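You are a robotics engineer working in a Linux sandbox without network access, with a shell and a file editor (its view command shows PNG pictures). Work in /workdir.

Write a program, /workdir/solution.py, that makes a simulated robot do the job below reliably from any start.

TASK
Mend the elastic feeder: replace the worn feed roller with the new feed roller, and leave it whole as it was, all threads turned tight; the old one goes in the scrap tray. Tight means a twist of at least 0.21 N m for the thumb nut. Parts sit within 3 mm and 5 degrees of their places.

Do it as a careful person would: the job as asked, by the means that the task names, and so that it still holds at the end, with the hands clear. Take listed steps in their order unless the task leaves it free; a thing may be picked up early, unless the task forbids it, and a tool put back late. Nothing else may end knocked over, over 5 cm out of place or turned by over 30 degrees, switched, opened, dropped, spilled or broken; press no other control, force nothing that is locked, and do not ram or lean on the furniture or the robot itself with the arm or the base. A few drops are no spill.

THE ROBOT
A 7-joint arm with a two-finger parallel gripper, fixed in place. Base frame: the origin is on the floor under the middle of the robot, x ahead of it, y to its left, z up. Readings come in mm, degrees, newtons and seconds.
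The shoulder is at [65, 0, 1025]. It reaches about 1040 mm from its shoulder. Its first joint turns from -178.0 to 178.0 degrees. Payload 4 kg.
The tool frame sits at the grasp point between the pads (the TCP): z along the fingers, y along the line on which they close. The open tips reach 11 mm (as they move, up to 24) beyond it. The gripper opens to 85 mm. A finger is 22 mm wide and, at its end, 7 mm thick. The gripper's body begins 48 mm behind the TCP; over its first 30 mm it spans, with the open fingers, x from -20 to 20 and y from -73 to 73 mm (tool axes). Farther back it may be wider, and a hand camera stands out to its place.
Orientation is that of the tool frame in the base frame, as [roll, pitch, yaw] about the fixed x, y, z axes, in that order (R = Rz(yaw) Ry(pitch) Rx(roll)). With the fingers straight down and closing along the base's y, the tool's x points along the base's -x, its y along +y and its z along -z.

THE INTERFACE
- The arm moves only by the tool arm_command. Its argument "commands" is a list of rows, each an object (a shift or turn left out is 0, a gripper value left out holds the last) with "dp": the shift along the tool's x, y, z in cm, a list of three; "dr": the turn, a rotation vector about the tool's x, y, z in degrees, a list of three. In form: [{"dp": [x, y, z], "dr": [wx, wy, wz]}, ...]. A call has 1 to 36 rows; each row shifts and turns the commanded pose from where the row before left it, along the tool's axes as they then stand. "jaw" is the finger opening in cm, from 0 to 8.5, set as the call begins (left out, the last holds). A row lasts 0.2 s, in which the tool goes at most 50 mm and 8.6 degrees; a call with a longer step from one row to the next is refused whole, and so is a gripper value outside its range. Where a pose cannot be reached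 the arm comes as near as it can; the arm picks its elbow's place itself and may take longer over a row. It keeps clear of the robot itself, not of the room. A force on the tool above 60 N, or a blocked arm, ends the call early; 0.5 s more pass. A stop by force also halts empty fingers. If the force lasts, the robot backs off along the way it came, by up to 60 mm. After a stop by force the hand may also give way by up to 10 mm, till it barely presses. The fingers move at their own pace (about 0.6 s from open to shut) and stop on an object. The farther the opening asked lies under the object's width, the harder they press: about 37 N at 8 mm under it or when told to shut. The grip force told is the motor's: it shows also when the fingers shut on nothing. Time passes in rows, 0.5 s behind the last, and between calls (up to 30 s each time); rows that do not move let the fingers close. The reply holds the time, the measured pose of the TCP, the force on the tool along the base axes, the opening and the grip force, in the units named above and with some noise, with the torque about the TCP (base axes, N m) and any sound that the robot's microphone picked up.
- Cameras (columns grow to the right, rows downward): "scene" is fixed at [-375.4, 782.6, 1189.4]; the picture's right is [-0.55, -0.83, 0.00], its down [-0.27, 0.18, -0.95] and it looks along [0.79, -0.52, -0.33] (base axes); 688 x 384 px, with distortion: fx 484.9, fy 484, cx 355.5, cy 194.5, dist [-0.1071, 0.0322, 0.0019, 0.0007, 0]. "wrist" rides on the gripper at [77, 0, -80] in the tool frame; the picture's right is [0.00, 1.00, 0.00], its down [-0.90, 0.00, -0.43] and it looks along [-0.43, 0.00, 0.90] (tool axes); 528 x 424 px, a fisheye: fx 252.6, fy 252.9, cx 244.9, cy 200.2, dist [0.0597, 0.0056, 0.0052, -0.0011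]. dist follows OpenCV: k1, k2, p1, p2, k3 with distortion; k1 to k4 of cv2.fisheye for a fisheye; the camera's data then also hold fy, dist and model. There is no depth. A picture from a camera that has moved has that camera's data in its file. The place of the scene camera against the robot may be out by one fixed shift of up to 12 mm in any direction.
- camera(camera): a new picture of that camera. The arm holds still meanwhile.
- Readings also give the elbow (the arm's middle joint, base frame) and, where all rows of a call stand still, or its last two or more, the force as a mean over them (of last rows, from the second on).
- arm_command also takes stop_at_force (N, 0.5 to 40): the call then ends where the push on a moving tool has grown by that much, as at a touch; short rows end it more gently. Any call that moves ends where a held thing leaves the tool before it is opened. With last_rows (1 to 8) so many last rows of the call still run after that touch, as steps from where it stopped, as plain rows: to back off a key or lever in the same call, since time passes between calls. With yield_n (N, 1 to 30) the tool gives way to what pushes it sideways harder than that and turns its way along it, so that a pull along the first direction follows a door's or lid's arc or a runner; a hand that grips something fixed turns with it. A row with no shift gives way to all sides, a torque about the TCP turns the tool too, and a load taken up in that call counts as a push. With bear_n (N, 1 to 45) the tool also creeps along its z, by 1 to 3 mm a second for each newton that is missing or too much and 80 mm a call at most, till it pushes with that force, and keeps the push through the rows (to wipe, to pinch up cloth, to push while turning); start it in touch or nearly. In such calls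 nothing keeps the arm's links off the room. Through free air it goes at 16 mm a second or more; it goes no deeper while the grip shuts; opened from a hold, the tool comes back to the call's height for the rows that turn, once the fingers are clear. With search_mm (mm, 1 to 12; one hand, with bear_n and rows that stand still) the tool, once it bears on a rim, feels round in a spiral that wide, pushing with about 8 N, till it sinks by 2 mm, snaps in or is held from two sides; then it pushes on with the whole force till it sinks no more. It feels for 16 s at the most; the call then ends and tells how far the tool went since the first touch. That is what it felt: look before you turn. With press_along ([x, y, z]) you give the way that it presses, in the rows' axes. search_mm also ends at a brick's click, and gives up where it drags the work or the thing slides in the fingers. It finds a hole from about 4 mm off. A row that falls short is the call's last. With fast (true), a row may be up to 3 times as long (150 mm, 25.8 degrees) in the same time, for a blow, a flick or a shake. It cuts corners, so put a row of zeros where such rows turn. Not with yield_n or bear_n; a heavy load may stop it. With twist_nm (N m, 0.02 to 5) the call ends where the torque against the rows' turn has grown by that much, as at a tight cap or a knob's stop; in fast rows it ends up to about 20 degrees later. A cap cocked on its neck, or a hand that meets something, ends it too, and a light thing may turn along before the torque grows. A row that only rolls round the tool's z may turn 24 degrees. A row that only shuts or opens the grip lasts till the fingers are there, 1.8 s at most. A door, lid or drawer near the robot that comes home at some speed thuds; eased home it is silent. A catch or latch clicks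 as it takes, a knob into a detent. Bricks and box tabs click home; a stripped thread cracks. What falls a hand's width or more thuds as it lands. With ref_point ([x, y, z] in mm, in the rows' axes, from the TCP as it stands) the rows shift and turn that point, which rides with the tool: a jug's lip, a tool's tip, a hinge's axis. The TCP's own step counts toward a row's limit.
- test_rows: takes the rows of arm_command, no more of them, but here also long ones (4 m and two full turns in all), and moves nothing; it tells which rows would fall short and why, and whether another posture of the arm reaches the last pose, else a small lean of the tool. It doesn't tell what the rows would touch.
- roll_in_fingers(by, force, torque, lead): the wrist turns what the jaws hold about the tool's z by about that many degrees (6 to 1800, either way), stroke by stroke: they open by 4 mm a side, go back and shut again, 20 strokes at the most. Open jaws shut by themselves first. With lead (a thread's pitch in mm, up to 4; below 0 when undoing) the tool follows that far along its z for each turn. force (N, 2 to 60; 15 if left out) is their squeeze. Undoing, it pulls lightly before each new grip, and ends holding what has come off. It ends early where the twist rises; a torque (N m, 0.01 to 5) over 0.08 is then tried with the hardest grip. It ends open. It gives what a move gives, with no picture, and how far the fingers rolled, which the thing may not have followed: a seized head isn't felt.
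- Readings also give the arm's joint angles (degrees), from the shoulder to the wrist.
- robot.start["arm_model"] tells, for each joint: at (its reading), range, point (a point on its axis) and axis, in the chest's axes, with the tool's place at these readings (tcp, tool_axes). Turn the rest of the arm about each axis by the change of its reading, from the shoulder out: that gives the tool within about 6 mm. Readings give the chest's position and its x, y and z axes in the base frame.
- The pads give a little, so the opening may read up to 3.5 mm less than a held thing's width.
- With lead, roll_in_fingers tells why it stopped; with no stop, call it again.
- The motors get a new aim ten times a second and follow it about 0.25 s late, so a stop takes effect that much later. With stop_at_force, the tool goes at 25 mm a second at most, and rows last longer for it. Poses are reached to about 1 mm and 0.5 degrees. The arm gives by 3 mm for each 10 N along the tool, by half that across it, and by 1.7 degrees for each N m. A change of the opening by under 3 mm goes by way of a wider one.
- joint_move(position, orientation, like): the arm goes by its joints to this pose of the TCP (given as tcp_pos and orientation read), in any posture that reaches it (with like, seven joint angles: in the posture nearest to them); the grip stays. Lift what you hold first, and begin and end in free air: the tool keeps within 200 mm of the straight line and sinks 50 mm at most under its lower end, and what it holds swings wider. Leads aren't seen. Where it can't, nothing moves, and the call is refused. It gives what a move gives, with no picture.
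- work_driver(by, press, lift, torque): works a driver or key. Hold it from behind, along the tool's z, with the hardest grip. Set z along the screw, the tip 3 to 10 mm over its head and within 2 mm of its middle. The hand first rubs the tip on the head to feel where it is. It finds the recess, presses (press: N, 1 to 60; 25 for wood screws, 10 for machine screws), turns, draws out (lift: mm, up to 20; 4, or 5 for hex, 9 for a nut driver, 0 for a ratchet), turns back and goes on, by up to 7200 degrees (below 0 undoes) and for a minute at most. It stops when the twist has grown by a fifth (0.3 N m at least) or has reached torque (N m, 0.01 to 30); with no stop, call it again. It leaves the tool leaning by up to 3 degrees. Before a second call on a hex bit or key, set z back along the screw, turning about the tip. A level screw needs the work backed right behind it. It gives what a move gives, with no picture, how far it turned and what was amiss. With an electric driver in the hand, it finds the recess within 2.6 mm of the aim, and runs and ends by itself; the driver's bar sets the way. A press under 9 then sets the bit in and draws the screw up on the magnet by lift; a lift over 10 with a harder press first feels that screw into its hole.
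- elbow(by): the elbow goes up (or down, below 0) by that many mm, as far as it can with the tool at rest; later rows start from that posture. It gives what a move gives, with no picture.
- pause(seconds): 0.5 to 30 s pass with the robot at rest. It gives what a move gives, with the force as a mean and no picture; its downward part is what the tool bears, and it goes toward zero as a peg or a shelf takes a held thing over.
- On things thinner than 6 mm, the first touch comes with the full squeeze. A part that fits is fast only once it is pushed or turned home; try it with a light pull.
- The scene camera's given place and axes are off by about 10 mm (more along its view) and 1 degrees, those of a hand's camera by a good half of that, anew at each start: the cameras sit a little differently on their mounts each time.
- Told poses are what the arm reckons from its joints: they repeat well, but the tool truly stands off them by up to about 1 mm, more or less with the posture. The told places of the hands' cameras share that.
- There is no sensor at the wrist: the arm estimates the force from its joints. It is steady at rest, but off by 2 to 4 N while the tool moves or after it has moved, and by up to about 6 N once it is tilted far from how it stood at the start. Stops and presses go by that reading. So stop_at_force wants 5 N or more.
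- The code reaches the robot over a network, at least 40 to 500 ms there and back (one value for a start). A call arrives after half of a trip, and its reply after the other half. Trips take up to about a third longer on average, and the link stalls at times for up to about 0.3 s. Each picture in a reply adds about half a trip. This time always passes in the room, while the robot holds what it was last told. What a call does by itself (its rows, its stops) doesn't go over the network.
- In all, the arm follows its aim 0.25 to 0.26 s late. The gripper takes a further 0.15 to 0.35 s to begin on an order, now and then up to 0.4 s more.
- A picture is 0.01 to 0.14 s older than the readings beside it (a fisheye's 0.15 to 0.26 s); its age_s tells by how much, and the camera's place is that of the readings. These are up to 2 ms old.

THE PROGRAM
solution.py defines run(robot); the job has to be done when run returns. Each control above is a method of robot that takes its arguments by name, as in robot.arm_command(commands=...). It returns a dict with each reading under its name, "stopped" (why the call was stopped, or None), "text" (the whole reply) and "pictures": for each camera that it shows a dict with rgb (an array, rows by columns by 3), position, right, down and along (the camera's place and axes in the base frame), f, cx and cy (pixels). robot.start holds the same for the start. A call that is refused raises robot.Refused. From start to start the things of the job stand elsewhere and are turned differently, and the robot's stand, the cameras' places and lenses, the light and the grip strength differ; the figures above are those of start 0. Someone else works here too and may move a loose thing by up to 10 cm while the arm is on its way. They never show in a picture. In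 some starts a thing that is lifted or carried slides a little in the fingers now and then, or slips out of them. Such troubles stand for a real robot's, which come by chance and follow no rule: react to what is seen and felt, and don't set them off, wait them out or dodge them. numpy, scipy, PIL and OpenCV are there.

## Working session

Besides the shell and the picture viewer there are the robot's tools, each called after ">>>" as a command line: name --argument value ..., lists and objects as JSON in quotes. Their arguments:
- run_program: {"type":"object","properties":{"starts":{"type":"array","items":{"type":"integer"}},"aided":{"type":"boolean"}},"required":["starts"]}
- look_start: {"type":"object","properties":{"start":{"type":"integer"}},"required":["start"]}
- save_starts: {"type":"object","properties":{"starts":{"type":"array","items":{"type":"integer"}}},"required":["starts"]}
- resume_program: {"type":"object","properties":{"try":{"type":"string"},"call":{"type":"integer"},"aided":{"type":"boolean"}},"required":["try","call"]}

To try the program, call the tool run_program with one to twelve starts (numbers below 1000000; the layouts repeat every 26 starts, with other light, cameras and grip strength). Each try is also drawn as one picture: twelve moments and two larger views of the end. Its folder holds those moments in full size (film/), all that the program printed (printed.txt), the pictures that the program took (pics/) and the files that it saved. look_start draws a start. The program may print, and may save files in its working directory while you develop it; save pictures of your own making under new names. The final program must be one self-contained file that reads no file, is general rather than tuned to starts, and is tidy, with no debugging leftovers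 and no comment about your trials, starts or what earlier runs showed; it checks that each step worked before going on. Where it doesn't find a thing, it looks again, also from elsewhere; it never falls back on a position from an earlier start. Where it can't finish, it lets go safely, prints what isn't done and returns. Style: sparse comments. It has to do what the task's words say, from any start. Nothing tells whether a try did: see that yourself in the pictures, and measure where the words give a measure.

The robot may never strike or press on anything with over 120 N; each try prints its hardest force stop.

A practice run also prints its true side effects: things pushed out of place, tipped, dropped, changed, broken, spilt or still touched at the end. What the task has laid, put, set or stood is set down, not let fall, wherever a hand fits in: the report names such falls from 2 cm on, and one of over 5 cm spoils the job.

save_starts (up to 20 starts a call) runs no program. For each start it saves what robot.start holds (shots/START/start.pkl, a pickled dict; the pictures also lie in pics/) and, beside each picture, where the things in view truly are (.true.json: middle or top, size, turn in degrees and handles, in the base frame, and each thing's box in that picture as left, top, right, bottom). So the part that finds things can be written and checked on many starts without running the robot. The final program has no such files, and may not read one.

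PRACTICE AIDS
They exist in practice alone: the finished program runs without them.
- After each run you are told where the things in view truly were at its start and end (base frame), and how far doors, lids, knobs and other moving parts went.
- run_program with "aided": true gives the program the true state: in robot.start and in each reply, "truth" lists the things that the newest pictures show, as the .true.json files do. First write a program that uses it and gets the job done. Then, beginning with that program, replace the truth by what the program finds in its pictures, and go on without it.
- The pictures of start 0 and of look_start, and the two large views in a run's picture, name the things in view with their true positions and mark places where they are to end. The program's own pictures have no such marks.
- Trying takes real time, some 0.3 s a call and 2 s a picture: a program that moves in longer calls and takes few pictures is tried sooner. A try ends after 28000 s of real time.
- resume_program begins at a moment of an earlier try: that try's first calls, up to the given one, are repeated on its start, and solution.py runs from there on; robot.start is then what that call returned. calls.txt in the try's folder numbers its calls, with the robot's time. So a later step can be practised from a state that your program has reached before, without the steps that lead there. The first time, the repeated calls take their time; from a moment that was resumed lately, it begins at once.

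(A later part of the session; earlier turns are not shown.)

>>> run_program --starts '[8,23,7,17,22]' --aided true

```text
start 8: the program ran to its end; ended at 799 s after 355 calls; force stops 0; side effects: none; picture: runs/011_start8/film.png
truly, at the start (base frame, mm): elastic feeder base middle [491.0, -149.0, 754.0], turned -157.0 degrees; feed roller middle [313.0, -113.0, 719.0], turned -152.0 degrees; pinch roller middle [473.0, -157.0, 735.0], turned -157.0 degrees; bearing plate middle [491.0, -149.0, 758.0], turned -157.0 degrees; top plate middle [491.0, -149.0, 781.0], turned -157.0 degrees; hand wheel middle [510.0, -141.0, 794.0], turned -157.0 degrees; thumb nut middle [563.0, -118.0, 792.0], turned -157.0 degrees; thumb nut middle [420.0, -180.0, 792.0], turned -157.0 degrees; worn feed roller middle [510.0, -141.0, 735.0], turned -157.0 degrees; scrap top [318.0, -332.0, 708.0], turned -135.0 degrees; scrap tray middle [318.0, -332.0, 720.0], turned -135.0 degrees; leaflet middle [76.0, -533.0, 837.0], turned -129.0 degrees
truly, at the end (base frame, mm): elastic feeder base middle [491.0, -149.0, 754.0], turned -157.0 degrees; feed roller middle [510.0, -141.0, 735.0], turned -104.0 degrees; pinch roller middle [472.0, -157.0, 735.0], turned -157.0 degrees; bearing plate middle [491.0, -149.0, 758.0], turned -156.0 degrees; top plate middle [491.0, -149.0, 781.0], turned -157.0 degrees; hand wheel middle [510.0, -140.0, 794.0], turned -157.0 degrees; thumb nut middle [563.0, -118.0, 792.0], turned 71.0 degrees; thumb nut middle [420.0, -180.0, 793.0], turned -84.0 degrees; worn feed roller middle [318.0, -333.0, 723.0], turned 128.0 degrees; scrap top [318.0, -332.0, 708.0], turned -135.0 degrees; scrap tray middle [318.0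, -332.0, 720.0], turned -135.0 degrees; poly mailer middle [833.0, -225.0, 734.0], its own corners [[775.0, -459.0, 733.0], [1070.0, -190.0, 735.0], [891.0, 9.0, 733.0], [596.0, -260.0, 733.0]], 100% lying open; banded mailer bundle middle [834.0, -226.0, 718.0], turned 41.0 degrees

start 23: the program ran to its end; ended at 1017 s after 384 calls; force stops 0; side effects: none; picture: runs/011_start23/film.png
truly, at the start (base frame, mm): elastic feeder base middle [657.0, 1.0, 754.0], turned -98.0 degrees; feed roller middle [454.0, -198.0, 719.0], turned -129.0 degrees; pinch roller middle [654.0, -19.0, 735.0], turned -98.0 degrees; bearing plate middle [657.0, 1.0, 758.0], turned -98.0 degrees; top plate middle [657.0, 1.0, 781.0], turned -98.0 degrees; hand wheel middle [659.0, 21.0, 794.0], turned -98.0 degrees; thumb nut middle [668.0, 78.0, 792.0], turned -98.0 degrees; thumb nut middle [645.0, -76.0, 792.0], turned -98.0 degrees; worn feed roller middle [659.0, 21.0, 735.0], turned -98.0 degrees; scrap top [354.0, -368.0, 708.0], turned -135.0 degrees; scrap tray middle [354.0, -368.0, 720.0], turned -135.0 degrees; leaflet middle [133.0, -595.0, 837.0], turned -133.0 degrees
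truly, at the end (base frame, mm): elastic feeder base middle [656.0, 1.0, 754.0], turned -98.0 degrees; feed roller middle [660.0, 21.0, 735.0], turned -21.0 degrees; pinch roller middle [653.0, -19.0, 735.0], turned -98.0 degrees; bearing plate middle [656.0, 1.0, 758.0], turned -99.0 degrees; top plate middle [657.0, 1.0, 781.0], turned -99.0 degrees; hand wheel middle [660.0, 22.0, 794.0], turned -98.0 degrees; thumb nut middle [746.0, 1.0, 711.0], turned -31.0 degrees; thumb nut middle [645.0, -76.0, 792.0], turned 122.0 degrees; worn feed roller middle [354.0, -368.0, 723.0], turned 129.0 degrees; scrap top [354.0, -368.0, 708.0], turned -135.0 degrees; iron plug middle [820.0, 156.0, 725.0], turned 45.0 degrees; poly mailer middle [868.0, -260.0, 734.0], its own corners [[810.0, -494.0, 733.0], [1106.0, -225.0, 735.0], [926.0, -26.0, 733.0], [631.0, -296.0, 733.0]], 100% lying open; banded mailer bundle middle [870.0, -262.0, 718.0], turned 41.0 degrees

start 7: the program ran to its end; ended at 808 s after 346 calls; force stops 0; side effects: none; picture: runs/011_start7/film.png
truly, at the start (base frame, mm): elastic feeder base middle [412.0, -456.0, 754.0], turned 178.0 degrees; feed roller middle [255.0, -602.0, 719.0], turned -91.0 degrees; pinch roller middle [391.0, -456.0, 735.0], turned 178.0 degrees; bearing plate middle [412.0, -456.0, 758.0], turned 178.0 degrees; gear middle [432.0, -457.0, 768.0], turned 178.0 degrees; gear middle [391.0, -456.0, 768.0], turned -175.0 degrees; top plate middle [412.0, -456.0, 781.0], turned 178.0 degrees; hand wheel middle [432.0, -457.0, 794.0], turned 178.0 degrees; thumb nut middle [490.0, -460.0, 792.0], turned 178.0 degrees; thumb nut middle [334.0, -453.0, 792.0], turned 178.0 degrees; worn feed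 roller middle [432.0, -457.0, 735.0], turned 178.0 degrees
truly, at the end (base frame, mm): elastic feeder base middle [412.0, -456.0, 754.0], turned 177.0 degrees; feed roller middle [433.0, -457.0, 735.0], turned -21.0 degrees; pinch roller middle [391.0, -455.0, 735.0], turned 177.0 degrees; bearing plate middle [412.0, -456.0, 758.0], turned 178.0 degrees; gear middle [432.0, -457.0, 768.0], turned 177.0 degrees; gear middle [391.0, -455.0, 768.0], turned -176.0 degrees; top plate middle [412.0, -457.0, 781.0], turned 177.0 degrees; hand wheel middle [432.0, -457.0, 794.0], turned 177.0 degrees; thumb nut middle [490.0, -460.0, 792.0], turned 43.0 degrees; thumb nut middle [334.0, -453.0, 792.0], turned 39.0 degrees; worn feed roller middle [39.0, -560.0, 723.0], turned 87.0 degrees; scrap top [39.0, -560.0, 708.0], turned 180.0 degrees; iron plug middle [740.0, -520.0, 725.0], turned 0.0 degrees; scrap tray middle [39.0, -560.0, 720.0], turned 180.0 degrees; poly mailer middle [480.0, -848.0, 734.0], its own corners [[273.0, -972.0, 733.0], [673.0, -991.0, 735.0], [687.0, -724.0, 733.0], [287.0, -705.0, 733.0]], 100% lying open; banded mailer bundle middle [480.0, -850.0, 718.0], turned -4.0 degrees

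start 17: the program ran to its end; ended at 935 s after 405 calls; force stops 0; side effects: none; picture: runs/011_start17/film.png
truly, at the start (base frame, mm): elastic feeder base middle [434.0, 247.0, 754.0], turned -101.0 degrees; feed roller middle [278.0, 255.0, 719.0], turned 154.0 degrees; pinch roller middle [430.0, 227.0, 735.0], turned -101.0 degrees; bearing plate middle [434.0, 247.0, 758.0], turned -101.0 degrees; top plate middle [434.0, 247.0, 781.0], turned -101.0 degrees; hand wheel middle [438.0, 267.0, 794.0], turned -101.0 degrees; thumb nut middle [450.0, 324.0, 792.0], turned -101.0 degrees; thumb nut middle [419.0, 171.0, 792.0], turned -101.0 degrees; worn feed roller middle [438.0, 267.0, 735.0], turned -101.0 degrees; scrap top [349.0, 31.0, 708.0], turned -141.0 degrees; iron plug middle [370.0, 690.0, 725.0], turned 90.0 degrees
truly, at the end (base frame, mm): elastic feeder base middle [436.0, 258.0, 754.0], turned -101.0 degrees; pinch roller middle [432.0, 237.0, 735.0], turned -101.0 degrees; bearing plate middle [435.0, 258.0, 788.0], turned -102.0 degrees; gear middle [440.0, 278.0, 796.0], turned -102.0 degrees; gear middle [435.0, 238.0, 801.0], turned -96.0 degrees; top plate middle [527.0, 182.0, 756.0], turned 178.0 degrees; hand wheel middle [440.0, 279.0, 811.0], turned -104.0 degrees; thumb nut middle [451.0, 334.0, 792.0], turned -21.0 degrees; thumb nut middle [582.0, 126.0, 711.0], turned -19.0 degrees; scrap top [349.0, 31.0, 708.0], turned -141.0 degrees; scrap tray middle [349.0, 31.0, 720.0], turned -141.0 degrees; poly mailer middle [698.0, 430.0, 734.0], its own corners [[822.0, 224.0, 733.0], [841.0, 623.0, 735.0], [573.0, 637.0, 733.0], [555.0, 237.0, 733.0]], 100% lying open; banded mailer bundle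 middle [700.0, 430.0, 718.0], turned 86.0 degrees

start 22: the program ran to its end; ended at 793 s after 350 calls; force stops 0; side effects: none; picture: runs/011_start22/film.png
truly, at the start (base frame, mm): elastic feeder base middle [177.0, -660.0, 754.0], turned -178.0 degrees; feed roller middle [-11.0, -426.0, 719.0], turned -131.0 degrees; pinch roller middle [156.0, -661.0, 735.0], turned -178.0 degrees; bearing plate middle [177.0, -660.0, 758.0], turned -178.0 degrees; gear middle [197.0, -660.0, 768.0], turned -178.0 degrees; gear middle [156.0, -661.0, 768.0], turned -171.0 degrees; top plate middle [177.0, -660.0, 781.0], turned -178.0 degrees; hand wheel middle [197.0, -660.0, 794.0], turned -178.0 degrees; thumb nut middle [255.0, -658.0, 792.0], turned -178.0 degrees; thumb nut middle [99.0, -663.0, 792.0], turned -178.0 degrees; worn feed roller middle [197.0, -660.0, 735.0], turned -178.0 degrees; iron plug middle [540.0, -570.0, 725.0], turned 0.0 degrees
truly, at the end (base frame, mm): elastic feeder base middle [177.0, -660.0, 754.0], turned -178.0 degrees; feed roller middle [197.0, -660.0, 735.0], turned -30.0 degrees; pinch roller middle [156.0, -661.0, 735.0], turned -178.0 degrees; bearing plate middle [177.0, -660.0, 758.0], turned -178.0 degrees; gear middle [197.0, -660.0, 768.0], turned -178.0 degrees; gear middle [156.0, -661.0, 768.0], turned 179.0 degrees; top plate middle [176.0, -661.0, 781.0], turned -178.0 degrees; hand wheel middle [197.0, -660.0, 794.0], turned -179.0 degrees; thumb nut middle [255.0, -658.0, 792.0], turned 46.0 degrees; thumb nut middle [99.0, -663.0, 792.0], turned 43.0 degrees; worn feed roller middle [-9.0, -582.0, 723.0], turned 83.0 degrees; scrap top [-9.0, -582.0, 708.0], turned -93.0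 degrees; scrap tray middle [-9.0, -582.0, 720.0], turned -93.0 degrees; poly mailer middle [280.0, -898.0, 734.0], its own corners [[73.0, -1022.0, 733.0], [473.0, -1041.0, 735.0], [487.0, -774.0, 733.0], [87.0, -755.0, 733.0]], 100% lying open; banded mailer bundle middle [280.0, -900.0, 718.0], turned -4.0 degrees; iron plug middle [540.0, -570.0, 725.0], turned 0.0 degrees
```

```bash
cd /workdir; ls; ls dev runs; wc -l solution.py dev/*.py; cat solution.py
```

```text
dev
pics
runs
shots
solution.py
start0
dev:
lib0.py
lib1.py
lib2.py
m.png
m1.png
m2.png
map0.py
mont.py
reach.py
sc0.png
sc1.png
sc2.png
summ.py
v0.py
wr0.png
wr1.png
wr2.png

runs:
002_start1
004_start5
005_start15
006_start15
007_start15
008_start15
009_start15
009_start3
010_start0
010_start12
010_start16
010_start17
010_start19
010_start22
010_start23
010_start25
010_start4
010_start5
010_start7
010_start8
011_start17
011_start22
011_start23
011_start7
011_start8
  235 solution.py
   38 dev/lib0.py
   61 dev/lib1.py
   74 dev/lib2.py
   22 dev/map0.py
   16 dev/mont.py
   13 dev/reach.py
   19 dev/summ.py
   20 dev/v0.py
  498 total
import numpy as np, cv2, json, os, sys, pickle, time
from scipy.spatial.transform import Rotation as Rot
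T0=time.time()
Z=np.array([0,0,1.]); ZR={'dp':[0,0,0],'dr':[0,0,0]}
S=np.array([60.,0,0])
def pose(r):
    return np.array(r['tcp_pos'],float), Rot.from_euler('xyz', r['orientation'], degrees=True).as_matrix()
def heading(a): return np.array([np.cos(np.radians(a)),np.sin(np.radians(a)),0])
def azim(p): return np.degrees(np.arctan2(p[1]-S[1],p[0]-S[0]))
def wrap(a): return (a+180)%360-180
def down(yaw,lean=(0,0,0)):
    c,s=np.cos(np.radians(yaw)),np.sin(np.radians(yaw))
    return Rot.from_rotvec(lean,degrees=True).as_matrix()@np.array([[c,s,0],[s,-c,0],[0,0,-1.]])
def split(R,near):
    z=R[:,2]; ax=np.cross(-Z,z); n=np.linalg.norm(ax)
    lean=ax/max(n,1e-9)*np.degrees(np.arctan2(n,-z[2]))
    x=Rot.from_rotvec(-lean,degrees=True).apply(R[:,0])
    return near+wrap(np.degrees(np.arctan2(x[1],x[0]))-near),lean
def outward(p,deg): return np.cross(-Z,heading(azim(p)))*deg
def ext(w): return np.interp(w,[0,30,40,52.5,65,85],[24.3,23.9,22.8,20.8,18.1,11.3])
DBG=open('dbg.txt','w') if os.path.exists('.link') else sys.stdout
def dbg(*a): print(*a,file=DBG,flush=True)
def show(tag,r):
    dbg('[%.0f]'%(time.time()-T0),tag,r['time'],r['tcp_pos'],r['orientation'],'F',r['wrist_force'],r['ft_torque'],'w',r['gripper_width'],r['grip_force'],'J',[round(j) for j in r['joint angles']],(r['stopped'] or '')[:110],
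      {k:v for k,v in r.items() if k not in ('stopped','text','time','tcp_pos','orientation','wrist_force','ft_torque','gripper_width','grip_force','joint angles','elbow','chest position','chest axes','truth','pictures','arm_model') and 'joints allow' not in k and 'stopped' not in k} or '')
class Arm:
    def __init__(s,robot):
        s.robot=robot; s.r=robot.start; s.log=[]; s.truth=s.r.get('truth')
        s.yaw=azim(s.r['tcp_pos'])+s.r['joint angles'][6]; s.sync()
    def sync(s):
        s.p,R=pose(s.r); s.yaw,s.lean=split(R,s.yaw)
    def go(s,p=None,yaw=None,lean=None,step=40,tag='go',wait=0,turn=8,**kw):
        p=s.p if p is None else np.array(p,float); yaw=s.yaw if yaw is None else yaw; lean=s.lean if lean is None else np.array(lean,float)
        n=int(max(1,np.ceil(np.linalg.norm(p-s.p)/step),np.ceil(np.hypot(yaw-s.yaw,np.linalg.norm(lean-s.lean))/turn)))
        Rs=[down(s.yaw+(yaw-s.yaw)*i/n,s.lean+(lean-s.lean)*i/n) for i in range(n+1)]
        rows=[ZR]*wait+[{'dp':(Rs[i].T@(p-s.p)/n/10).tolist(),'dr':Rot.from_matrix(Rs[i].T@Rs[i+1]).as_rotvec(degrees=True).tolist()} for i in range(n)]
        p0=s.p; y0=s.yaw; s.p,s.yaw,s.lean=p,yaw,lean
        while rows:
            s.r=s.robot.arm_command(commands=rows[:36],**kw); rows=rows[36:]
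            if 'out of reach' in s.r['text']: s.sync(); break
            if s.r['stopped']:
                m,Rm=pose(s.r); d=(p-p0)/max(1e-6,np.linalg.norm(p-p0)); s.p=p0+d*((m-p0)@d)
                if y0!=yaw: s.sync()
                break
        show(tag+' '+str(np.round(p,1)),s.r)
        return s.r
    def jmove(s,p,yaw,lean):
        az=azim(p)
        s.r=s.robot.joint_move(position=list(p),orientation=Rot.from_matrix(down(yaw,lean)).as_euler('xyz',degrees=True).tolist(),like=[az,25,0,80,0,70,yaw-az])
        s.p,s.yaw,s.lean=np.array(p,float),yaw,np.array(lean,float); show('jmove',s.r)
    def jaw(s,w):
        s.r=s.robot.arm_command(commands=[ZR],jaw=w/10); show('jaw',s.r); return s.r
    def pic(s,tag='',c='wrist'):
        s.c=s.robot.camera(camera=c); s.truth=s.c.get('truth')
        s.log.append(dict(tag=tag,pic=s.c['pictures'][c],truth=s.truth,r={k:v for k,v in s.r.items() if k!='pictures'}))
        pickle.dump(s.log,open('log.pkl','wb'))
        return s.c['pictures'][c]
    def tr(s,name):
        l=[(t['centre'],t['yaw'],t['tilt']) for t in s.truth if t['name']==name]; dbg('   TRUTH',name,l); return l
def thing(r,name):
    return [t for t in r['truth'] if t['name']==name]
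def frame(truth):
    off={'elastic feeder base':[0],'pinch roller':[20.5],'bearing plate':[0],'top plate':[0],'hand wheel':[-20.5],'worn feed roller':[-20.5],'gear':[-20.5,20.5],'thumb nut':[-78,78]}
    b=[t for t in truth if t['name']=='elastic feeder base'][0]
    c=np.array(b['centre'][:2]); y=np.radians(b['yaw']); u=np.array([np.cos(y),np.sin(y)])
    A=[];B=[]
    for t in truth:
        if t['name'] in off:
            q=np.array(t['centre'][:2]); o=min(off[t['name']],key=lambda o:np.linalg.norm(c+u*o-q))
            if np.linalg.norm(c+u*o-q)<3: A.append([1,o]);B.append(q)
    x=np.linalg.lstsq(np.array(A,float),np.array(B),rcond=None)[0]
    yaw=np.degrees(np.arctan2(x[1][1],x[1][0]))
    yaw=b['yaw']+np.clip((yaw-b['yaw']+180)%360-180,-.5,.5)
    return np.array([*x[0],704.]),yaw
import numpy as np, cv2, pickle
from scipy.spatial.transform import Rotation as Rot
def project(pic,P):
    C=np.array([pic['right'],pic['down'],pic['along']])
    q=(P-pic['position'])@C.T
    k=pic['dist']
    if pic['model']=='fisheye':
        r=np.hypot(q[...,0],q[...,1])+1e-9; t=np.arctan2(r,q[...,2]); t2=t*t
        d=t*(1+t2*(k[0]+t2*(k[1]+t2*(k[2]+t2*k[3]))))/r
        x,y=q[...,0]*d,q[...,1]*d; ok=t<1.2
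    else:
        z=np.maximum(q[...,2],1e-3); a,b=q[...,0]/z,q[...,1]/z; r2=a*a+b*b
        d=1+r2*(k[0]+r2*(k[1]+r2*k[4]))
        x=a*d+2*k[2]*a*b+k[3]*(r2+2*a*a); y=b*d+k[2]*(r2+2*b*b)+2*k[3]*a*b; ok=(r2<1.2)&(q[...,2]>0)
    uv=np.stack([pic['f']*x+pic['cx'],pic['fy']*y+pic['cy']],-1)
    uv[~ok]=-1000
    return uv
def chroma(rgb,s=1.0):
    im=cv2.GaussianBlur(rgb.astype(np.float32),(0,0),s)+6
    L=np.log(im); return np.dstack([L[...,0]-L[...,1],L[...,2]-L[...,1]])
from scipy import ndimage
TZ=704.
def matmask(pic):
    ch=chroma(pic['rgb'],1.5)
    m=((ch[...,0]<-0.2)&(ch[...,1]>0.05)&(ch[...,1]<0.4)&(pic['rgb'].max(2)>35)).astype(np.uint8)
    return cv2.morphologyEx(m,cv2.MORPH_OPEN,np.ones((3,3)))
def rectpts(x0,x1,y0,y1,st=8):
    X,Y=np.meshgrid(np.linspace(x0,x1,int((x1-x0)/st)+2),np.linspace(y0,y1,int((y1-y0)/st)+2)); return np.c_[X.ravel(),Y.ravel()]
class Map:
    def __init__(s,c,pics):
        s.o=c[:2]-500; g=np.arange(250)*4.
        s.X,s.Y=np.meshgrid(s.o[0]+g,s.o[1]+g,indexing='ij')
        s.free={}
        for h in (0,40,80,150,240):
            f=0
            for p in pics:
                uv=project(p,np.dstack([s.X,s.Y,s.X*0+TZ+h])).astype(np.float32); f=f+cv2.remap(matmask(p),uv,None,0)
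            s.free[h]=f>0
    def rect(s,c,yaw,a,b):
        u=heading(yaw); dx,dy=s.X-c[0],s.Y-c[1]
        return (abs(dx*u[0]+dy*u[1])<a)&(abs(-dx*u[1]+dy*u[0])<b)
    def hits(s,occ,yaw,x0,x1,b):
        g=np.arange(-35,36)*4.; dx,dy=np.meshgrid(g,g,indexing='ij'); u=heading(yaw)
        x=dx*u[0]+dy*u[1]; k=((x>x0)&(x<x1)&(abs(-dx*u[1]+dy*u[0])<b)).astype(np.float32)
        return cv2.filter2D(occ.astype(np.float32),-1,k,borderType=cv2.BORDER_REPLICATE)>0.5
    def spot(s,c,fyaw,hl,w,yaws):
        best=None; r=np.hypot(s.X-60,s.Y); az=np.degrees(np.arctan2(s.Y,s.X-60))
        feeder=s.rect(c,fyaw,104,36)
        for yaw in yaws:
            bad=s.hits(~s.free[0],yaw,-hl-10,hl+10,w/2+10)|s.hits(~s.free[0],yaw,-16,16,w/2+24)|s.hits(~s.free[40]|feeder,yaw,-28,28,80)|s.hits(~s.free[80]|feeder,yaw,0,112,32)
            roll=wrap(yaw-az)
            cost=np.hypot(s.X-c[0],s.Y-c[1])+bad*1e4+((r>690)|(r<310))*1e4+abs(wrap(yaw-yaws[0]))*0.5+(abs(roll)>130)*1e4
            i=np.unravel_index(cost.argmin(),cost.shape)
            if best is None or cost[i]<best[0]: best=(cost[i],np.array([s.X[i],s.Y[i],TZ]),az[i]+roll[i])
        s.free[0]&=~s.rect(best[1],best[2],hl+4,w/2+4)&~s.rect(best[1],best[2],12,w/2+14)
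        dbg('spot',best); return best[1:]
PARTS={'wheel':('hand wheel',-20.5,81,18,44,3),'nutA':('thumb nut',-78,81,15,30,2),'nutB':('thumb nut',78,81,15,30,2),'top':('top plate',0,73,8,52,1),
 'gearA':('gear',-20.5,58,12,40,1.5),'gearB':('gear',20.5,58,12,40,1.5),'bearing':('bearing plate',0,50,8,52,1),'worn':('worn feed roller',-20.5,16,30,40,19),'new':('feed roller',-20.5,16,30,40,19)}
def run(robot):
    a=Arm(robot)
    b=thing(robot.start,'elastic feeder base')[0]
    c=np.array([*b['centre'][:2],704.]); az=azim(c); rf=np.linalg.norm((c-S)[:2])
    side=1 if azim(a.p)>az else -1
    seen={}
    def pic(tag):
        a.pic(tag)
        for t in a.truth:
            if t['name'] in('feed roller','scrap tray','elastic feeder base'):
                if t['name'] in seen and np.linalg.norm(np.array(seen[t['name']]['centre'])-t['centre'])>0.5: dbg('   MOVED',t['name'],t['centre'],t['yaw'])
                seen[t['name']]=t
    def near(name,p):
        l=[t for t in a.truth if t['name']==name]
        if not l: dbg('   NOT SEEN',name); return None
        t=min(l,key=lambda t:np.linalg.norm(np.array(t['centre'])-p)); dbg('   TRUTH',name,t['centre'],t['yaw'],t['tilt']); return t
    for k,d in enumerate((side*28,-side*28,0)):
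        p=S+heading(az+d)*min(rf-20,560)+Z*1030
        ln=outward(p,12)
        if k==0: a.jmove(p,az+d,ln)
        else: a.go(p,az+d,ln)
        pic('survey')
    y0=az+wrap(2*(b['yaw']-az))/2
    for k,(d,h) in enumerate(((-90,150),(0,190),(90,150),(0,150))):
        a.go(c+Z*h,y0+d,(0,0,0)); pic('calib')
    c,yaw=frame(a.truth); y0=y0+wrap(2*(yaw-y0))/2; u=heading(yaw)
    m=Map(c,[l['pic'] for l in a.log]); spots={}
    for n in ('top','bearing','nutA','nutB','gearA','gearB','wheel'):
        spots[n]=m.spot(c,yaw,95 if PARTS[n][4]==52 else PARTS[n][4]/2,PARTS[n][4],y0+np.arange(0,360,15))
    def roll(deg,dz=0,wait=0,step=24,**kw):
        n=int(np.ceil(abs(deg)/step))
        a.r=robot.arm_command(commands=[ZR]*wait+[{'dp':[0,0,dz/n/10],'dr':[0,0,deg/n]}]*n,**kw)
        a.p=a.p-Z*dz; a.yaw-=deg
        if a.r['stopped'] or 'out of reach' in a.r['text']: a.sync()
        show('roll %.0f'%deg,a.r)
    def carry(p,yaw,z):
        if a.p[2]<z-1: a.go([*a.p[:2],z],tag='up')
        a.go([*p[:2],z],yaw,tag='carry')
    def look_frame():
        nonlocal c,u,y0
        try:
            c2,yaw2=frame(a.truth)
            if np.linalg.norm(c2-c)>1.2 or abs(wrap(yaw2-yaw))>1.2: c=c2; u=heading(yaw2); y0=y0+wrap(2*(yaw2-y0))/2; dbg('   frame',c,yaw2)
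        except Exception as e: dbg('noframe')
    def park(n):
        name,off,z0,h,w,g=PARTS[n]; zg=g+ext(w); p,py=spots[n]
        a.go([*a.p[:2],TZ+109+zg],step=12,tag='lift'); pic(n+':lifted'); near(name,a.p)
        carry(p,py,a.p[2]); a.go(p+Z*(zg+8)); pic(n+':lowered'); near(name,a.p)
        a.go(p+Z*(zg-4),step=2,stop_at_force=5,tag='setdown'); a.go(a.p+Z*0.5,wait=4,jaw=(w+14)/10); a.go(p+Z*(zg+45)); pic(n+':parked'); near(name,p)
    def take(n):
        name,off,z0,h,w,g=PARTS[n]; zg=g+ext(w)
        carry(c+u*off,y0,TZ+135); a.jaw(w+14); pic(n+':above'); look_frame()
        a.go(c+u*off+Z*(z0+zg),stop_at_force=10,tag='descend'); a.jaw(0); pic(n+':gripped'); near(name,a.p)
    def fetch(n,p,py):
        name,off,z0,h,w,g=PARTS[n]; zg=g+ext(w)
        carry(p,py,TZ+135); a.go(p+Z*(zg+45),jaw=(w+14)/10); pic(n+':fetch'); t=near(name,p)
        if np.linalg.norm(np.array(t['centre'][:2])-p[:2])>1.5:
            p=np.array([*t['centre'][:2],TZ])
            if w==52: py=py+wrap(2*(t['yaw']-py))/2
            a.go(p+Z*(zg+45),py); pic(n+':fetch')
        a.go(p+Z*zg,stop_at_force=10,tag='descend'); a.jaw(0); pic(n+':regripped'); near(name,a.p)
    def fit(n,yaw=None,err=(0,0,0)):
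        name,off,z0,h,w,g=PARTS[n]; zg=g+ext(w)
        carry(c+u*off,y0,TZ+109+zg); pic(n+':hover'); look_frame(); near(name,a.p)
        if yaw is not None: a.go(yaw=yaw,turn=24)
        seat=TZ+z0+zg+(8 if 'nut' in n else 0)
        a.go([*(c+u*off+err)[:2],a.p[2]-2])
        for k in range(3):
            a.go([*a.p[:2],seat-3],step=3,stop_at_force=5,tag='insert'); pic(n+':insert'); near(name,a.p)
            if a.r['tcp_pos'][2]<seat+2: break
            a.r=robot.arm_command(commands=[ZR]*2,bear_n=6,search_mm=4); show('search',a.r); dbg(a.r['text'].replace('\n','; ')); a.sync(); pic(n+':searched'); near(name,a.p)
        if 'nut' not in n:
            a.go(a.p+Z*0.5,wait=4,jaw=(w+14)/10); a.go([*a.p[:2],TZ+135]); pic(n+':fitted'); near(name,a.p)
    take('wheel'); park('wheel')
    for n in ('nutA','nutB'):
        N=c+u*PARTS[n][1]; carry(N,y0,TZ+135); a.jaw(42); pic(n+':above'); look_frame()
        a.go(yaw=azim(N)-170,turn=24); a.go(N+Z*(83+ext(30)),stop_at_force=10)
        if n=='nutA':
            a.jaw(0)
            for k in range(8): roll(-1.5 if k<6 else -5)
            pic(n+':loosened'); near('thumb nut',N)
        for k in range(7):
            roll(-345,-1.25*345/360,wait=3,jaw=2.6 if k else 0)
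            if k==6: break
            roll(345,wait=3,jaw=3.8)
        a.go(a.p+Z*4,stop_at_force=8,tag='pull'); pic(n+':off'); near('thumb nut',N)
        a.go(a.p+Z*15,stop_at_force=8); a.go(yaw=y0,turn=24); park(n)
    for n in ('top','gearA','gearB','bearing'): take(n); park(n)
    take('worn')
    t=seen['scrap tray']; spots['worn']=(np.array([*t['centre'][:2],708.]),azim(t['centre'])); park('worn')
    p=np.array([*seen['feed roller']['centre'][:2],TZ]); fetch('new',p,azim(p)); fit('new')
    for n in ('bearing','gearB','gearA','top'): fetch(n,*spots[n]); fit(n)
    for n in ('nutB','nutA'):
        N=c+u*PARTS[n][1]
        fetch(n,*spots[n]); fit(n,azim(N)+170)
        for k in range(6):
            roll(345,1.25*345/360,wait=3 if k else 0,jaw=2.6,twist_nm=0.25); pic(n+':screw'); near('thumb nut',N)
            if a.r['stopped']: break
            roll(-345,wait=3,jaw=3.8)
        a.r=robot.roll_in_fingers(by=720,force=15,torque=0.3,lead=1.25); show('tighten',a.r); dbg(a.r['text'].replace('\n','; ')); a.sync(); pic(n+':tight'); near('thumb nut',N)
        a.yaw,_=split(pose(a.r)[1],azim(N)+a.r['joint angles'][6]); a.go(a.p+Z*25)
    fetch('wheel',*spots['wheel']); fit('wheel')
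    a.go(c+Z*190,jaw=8.5); pic('end')
```

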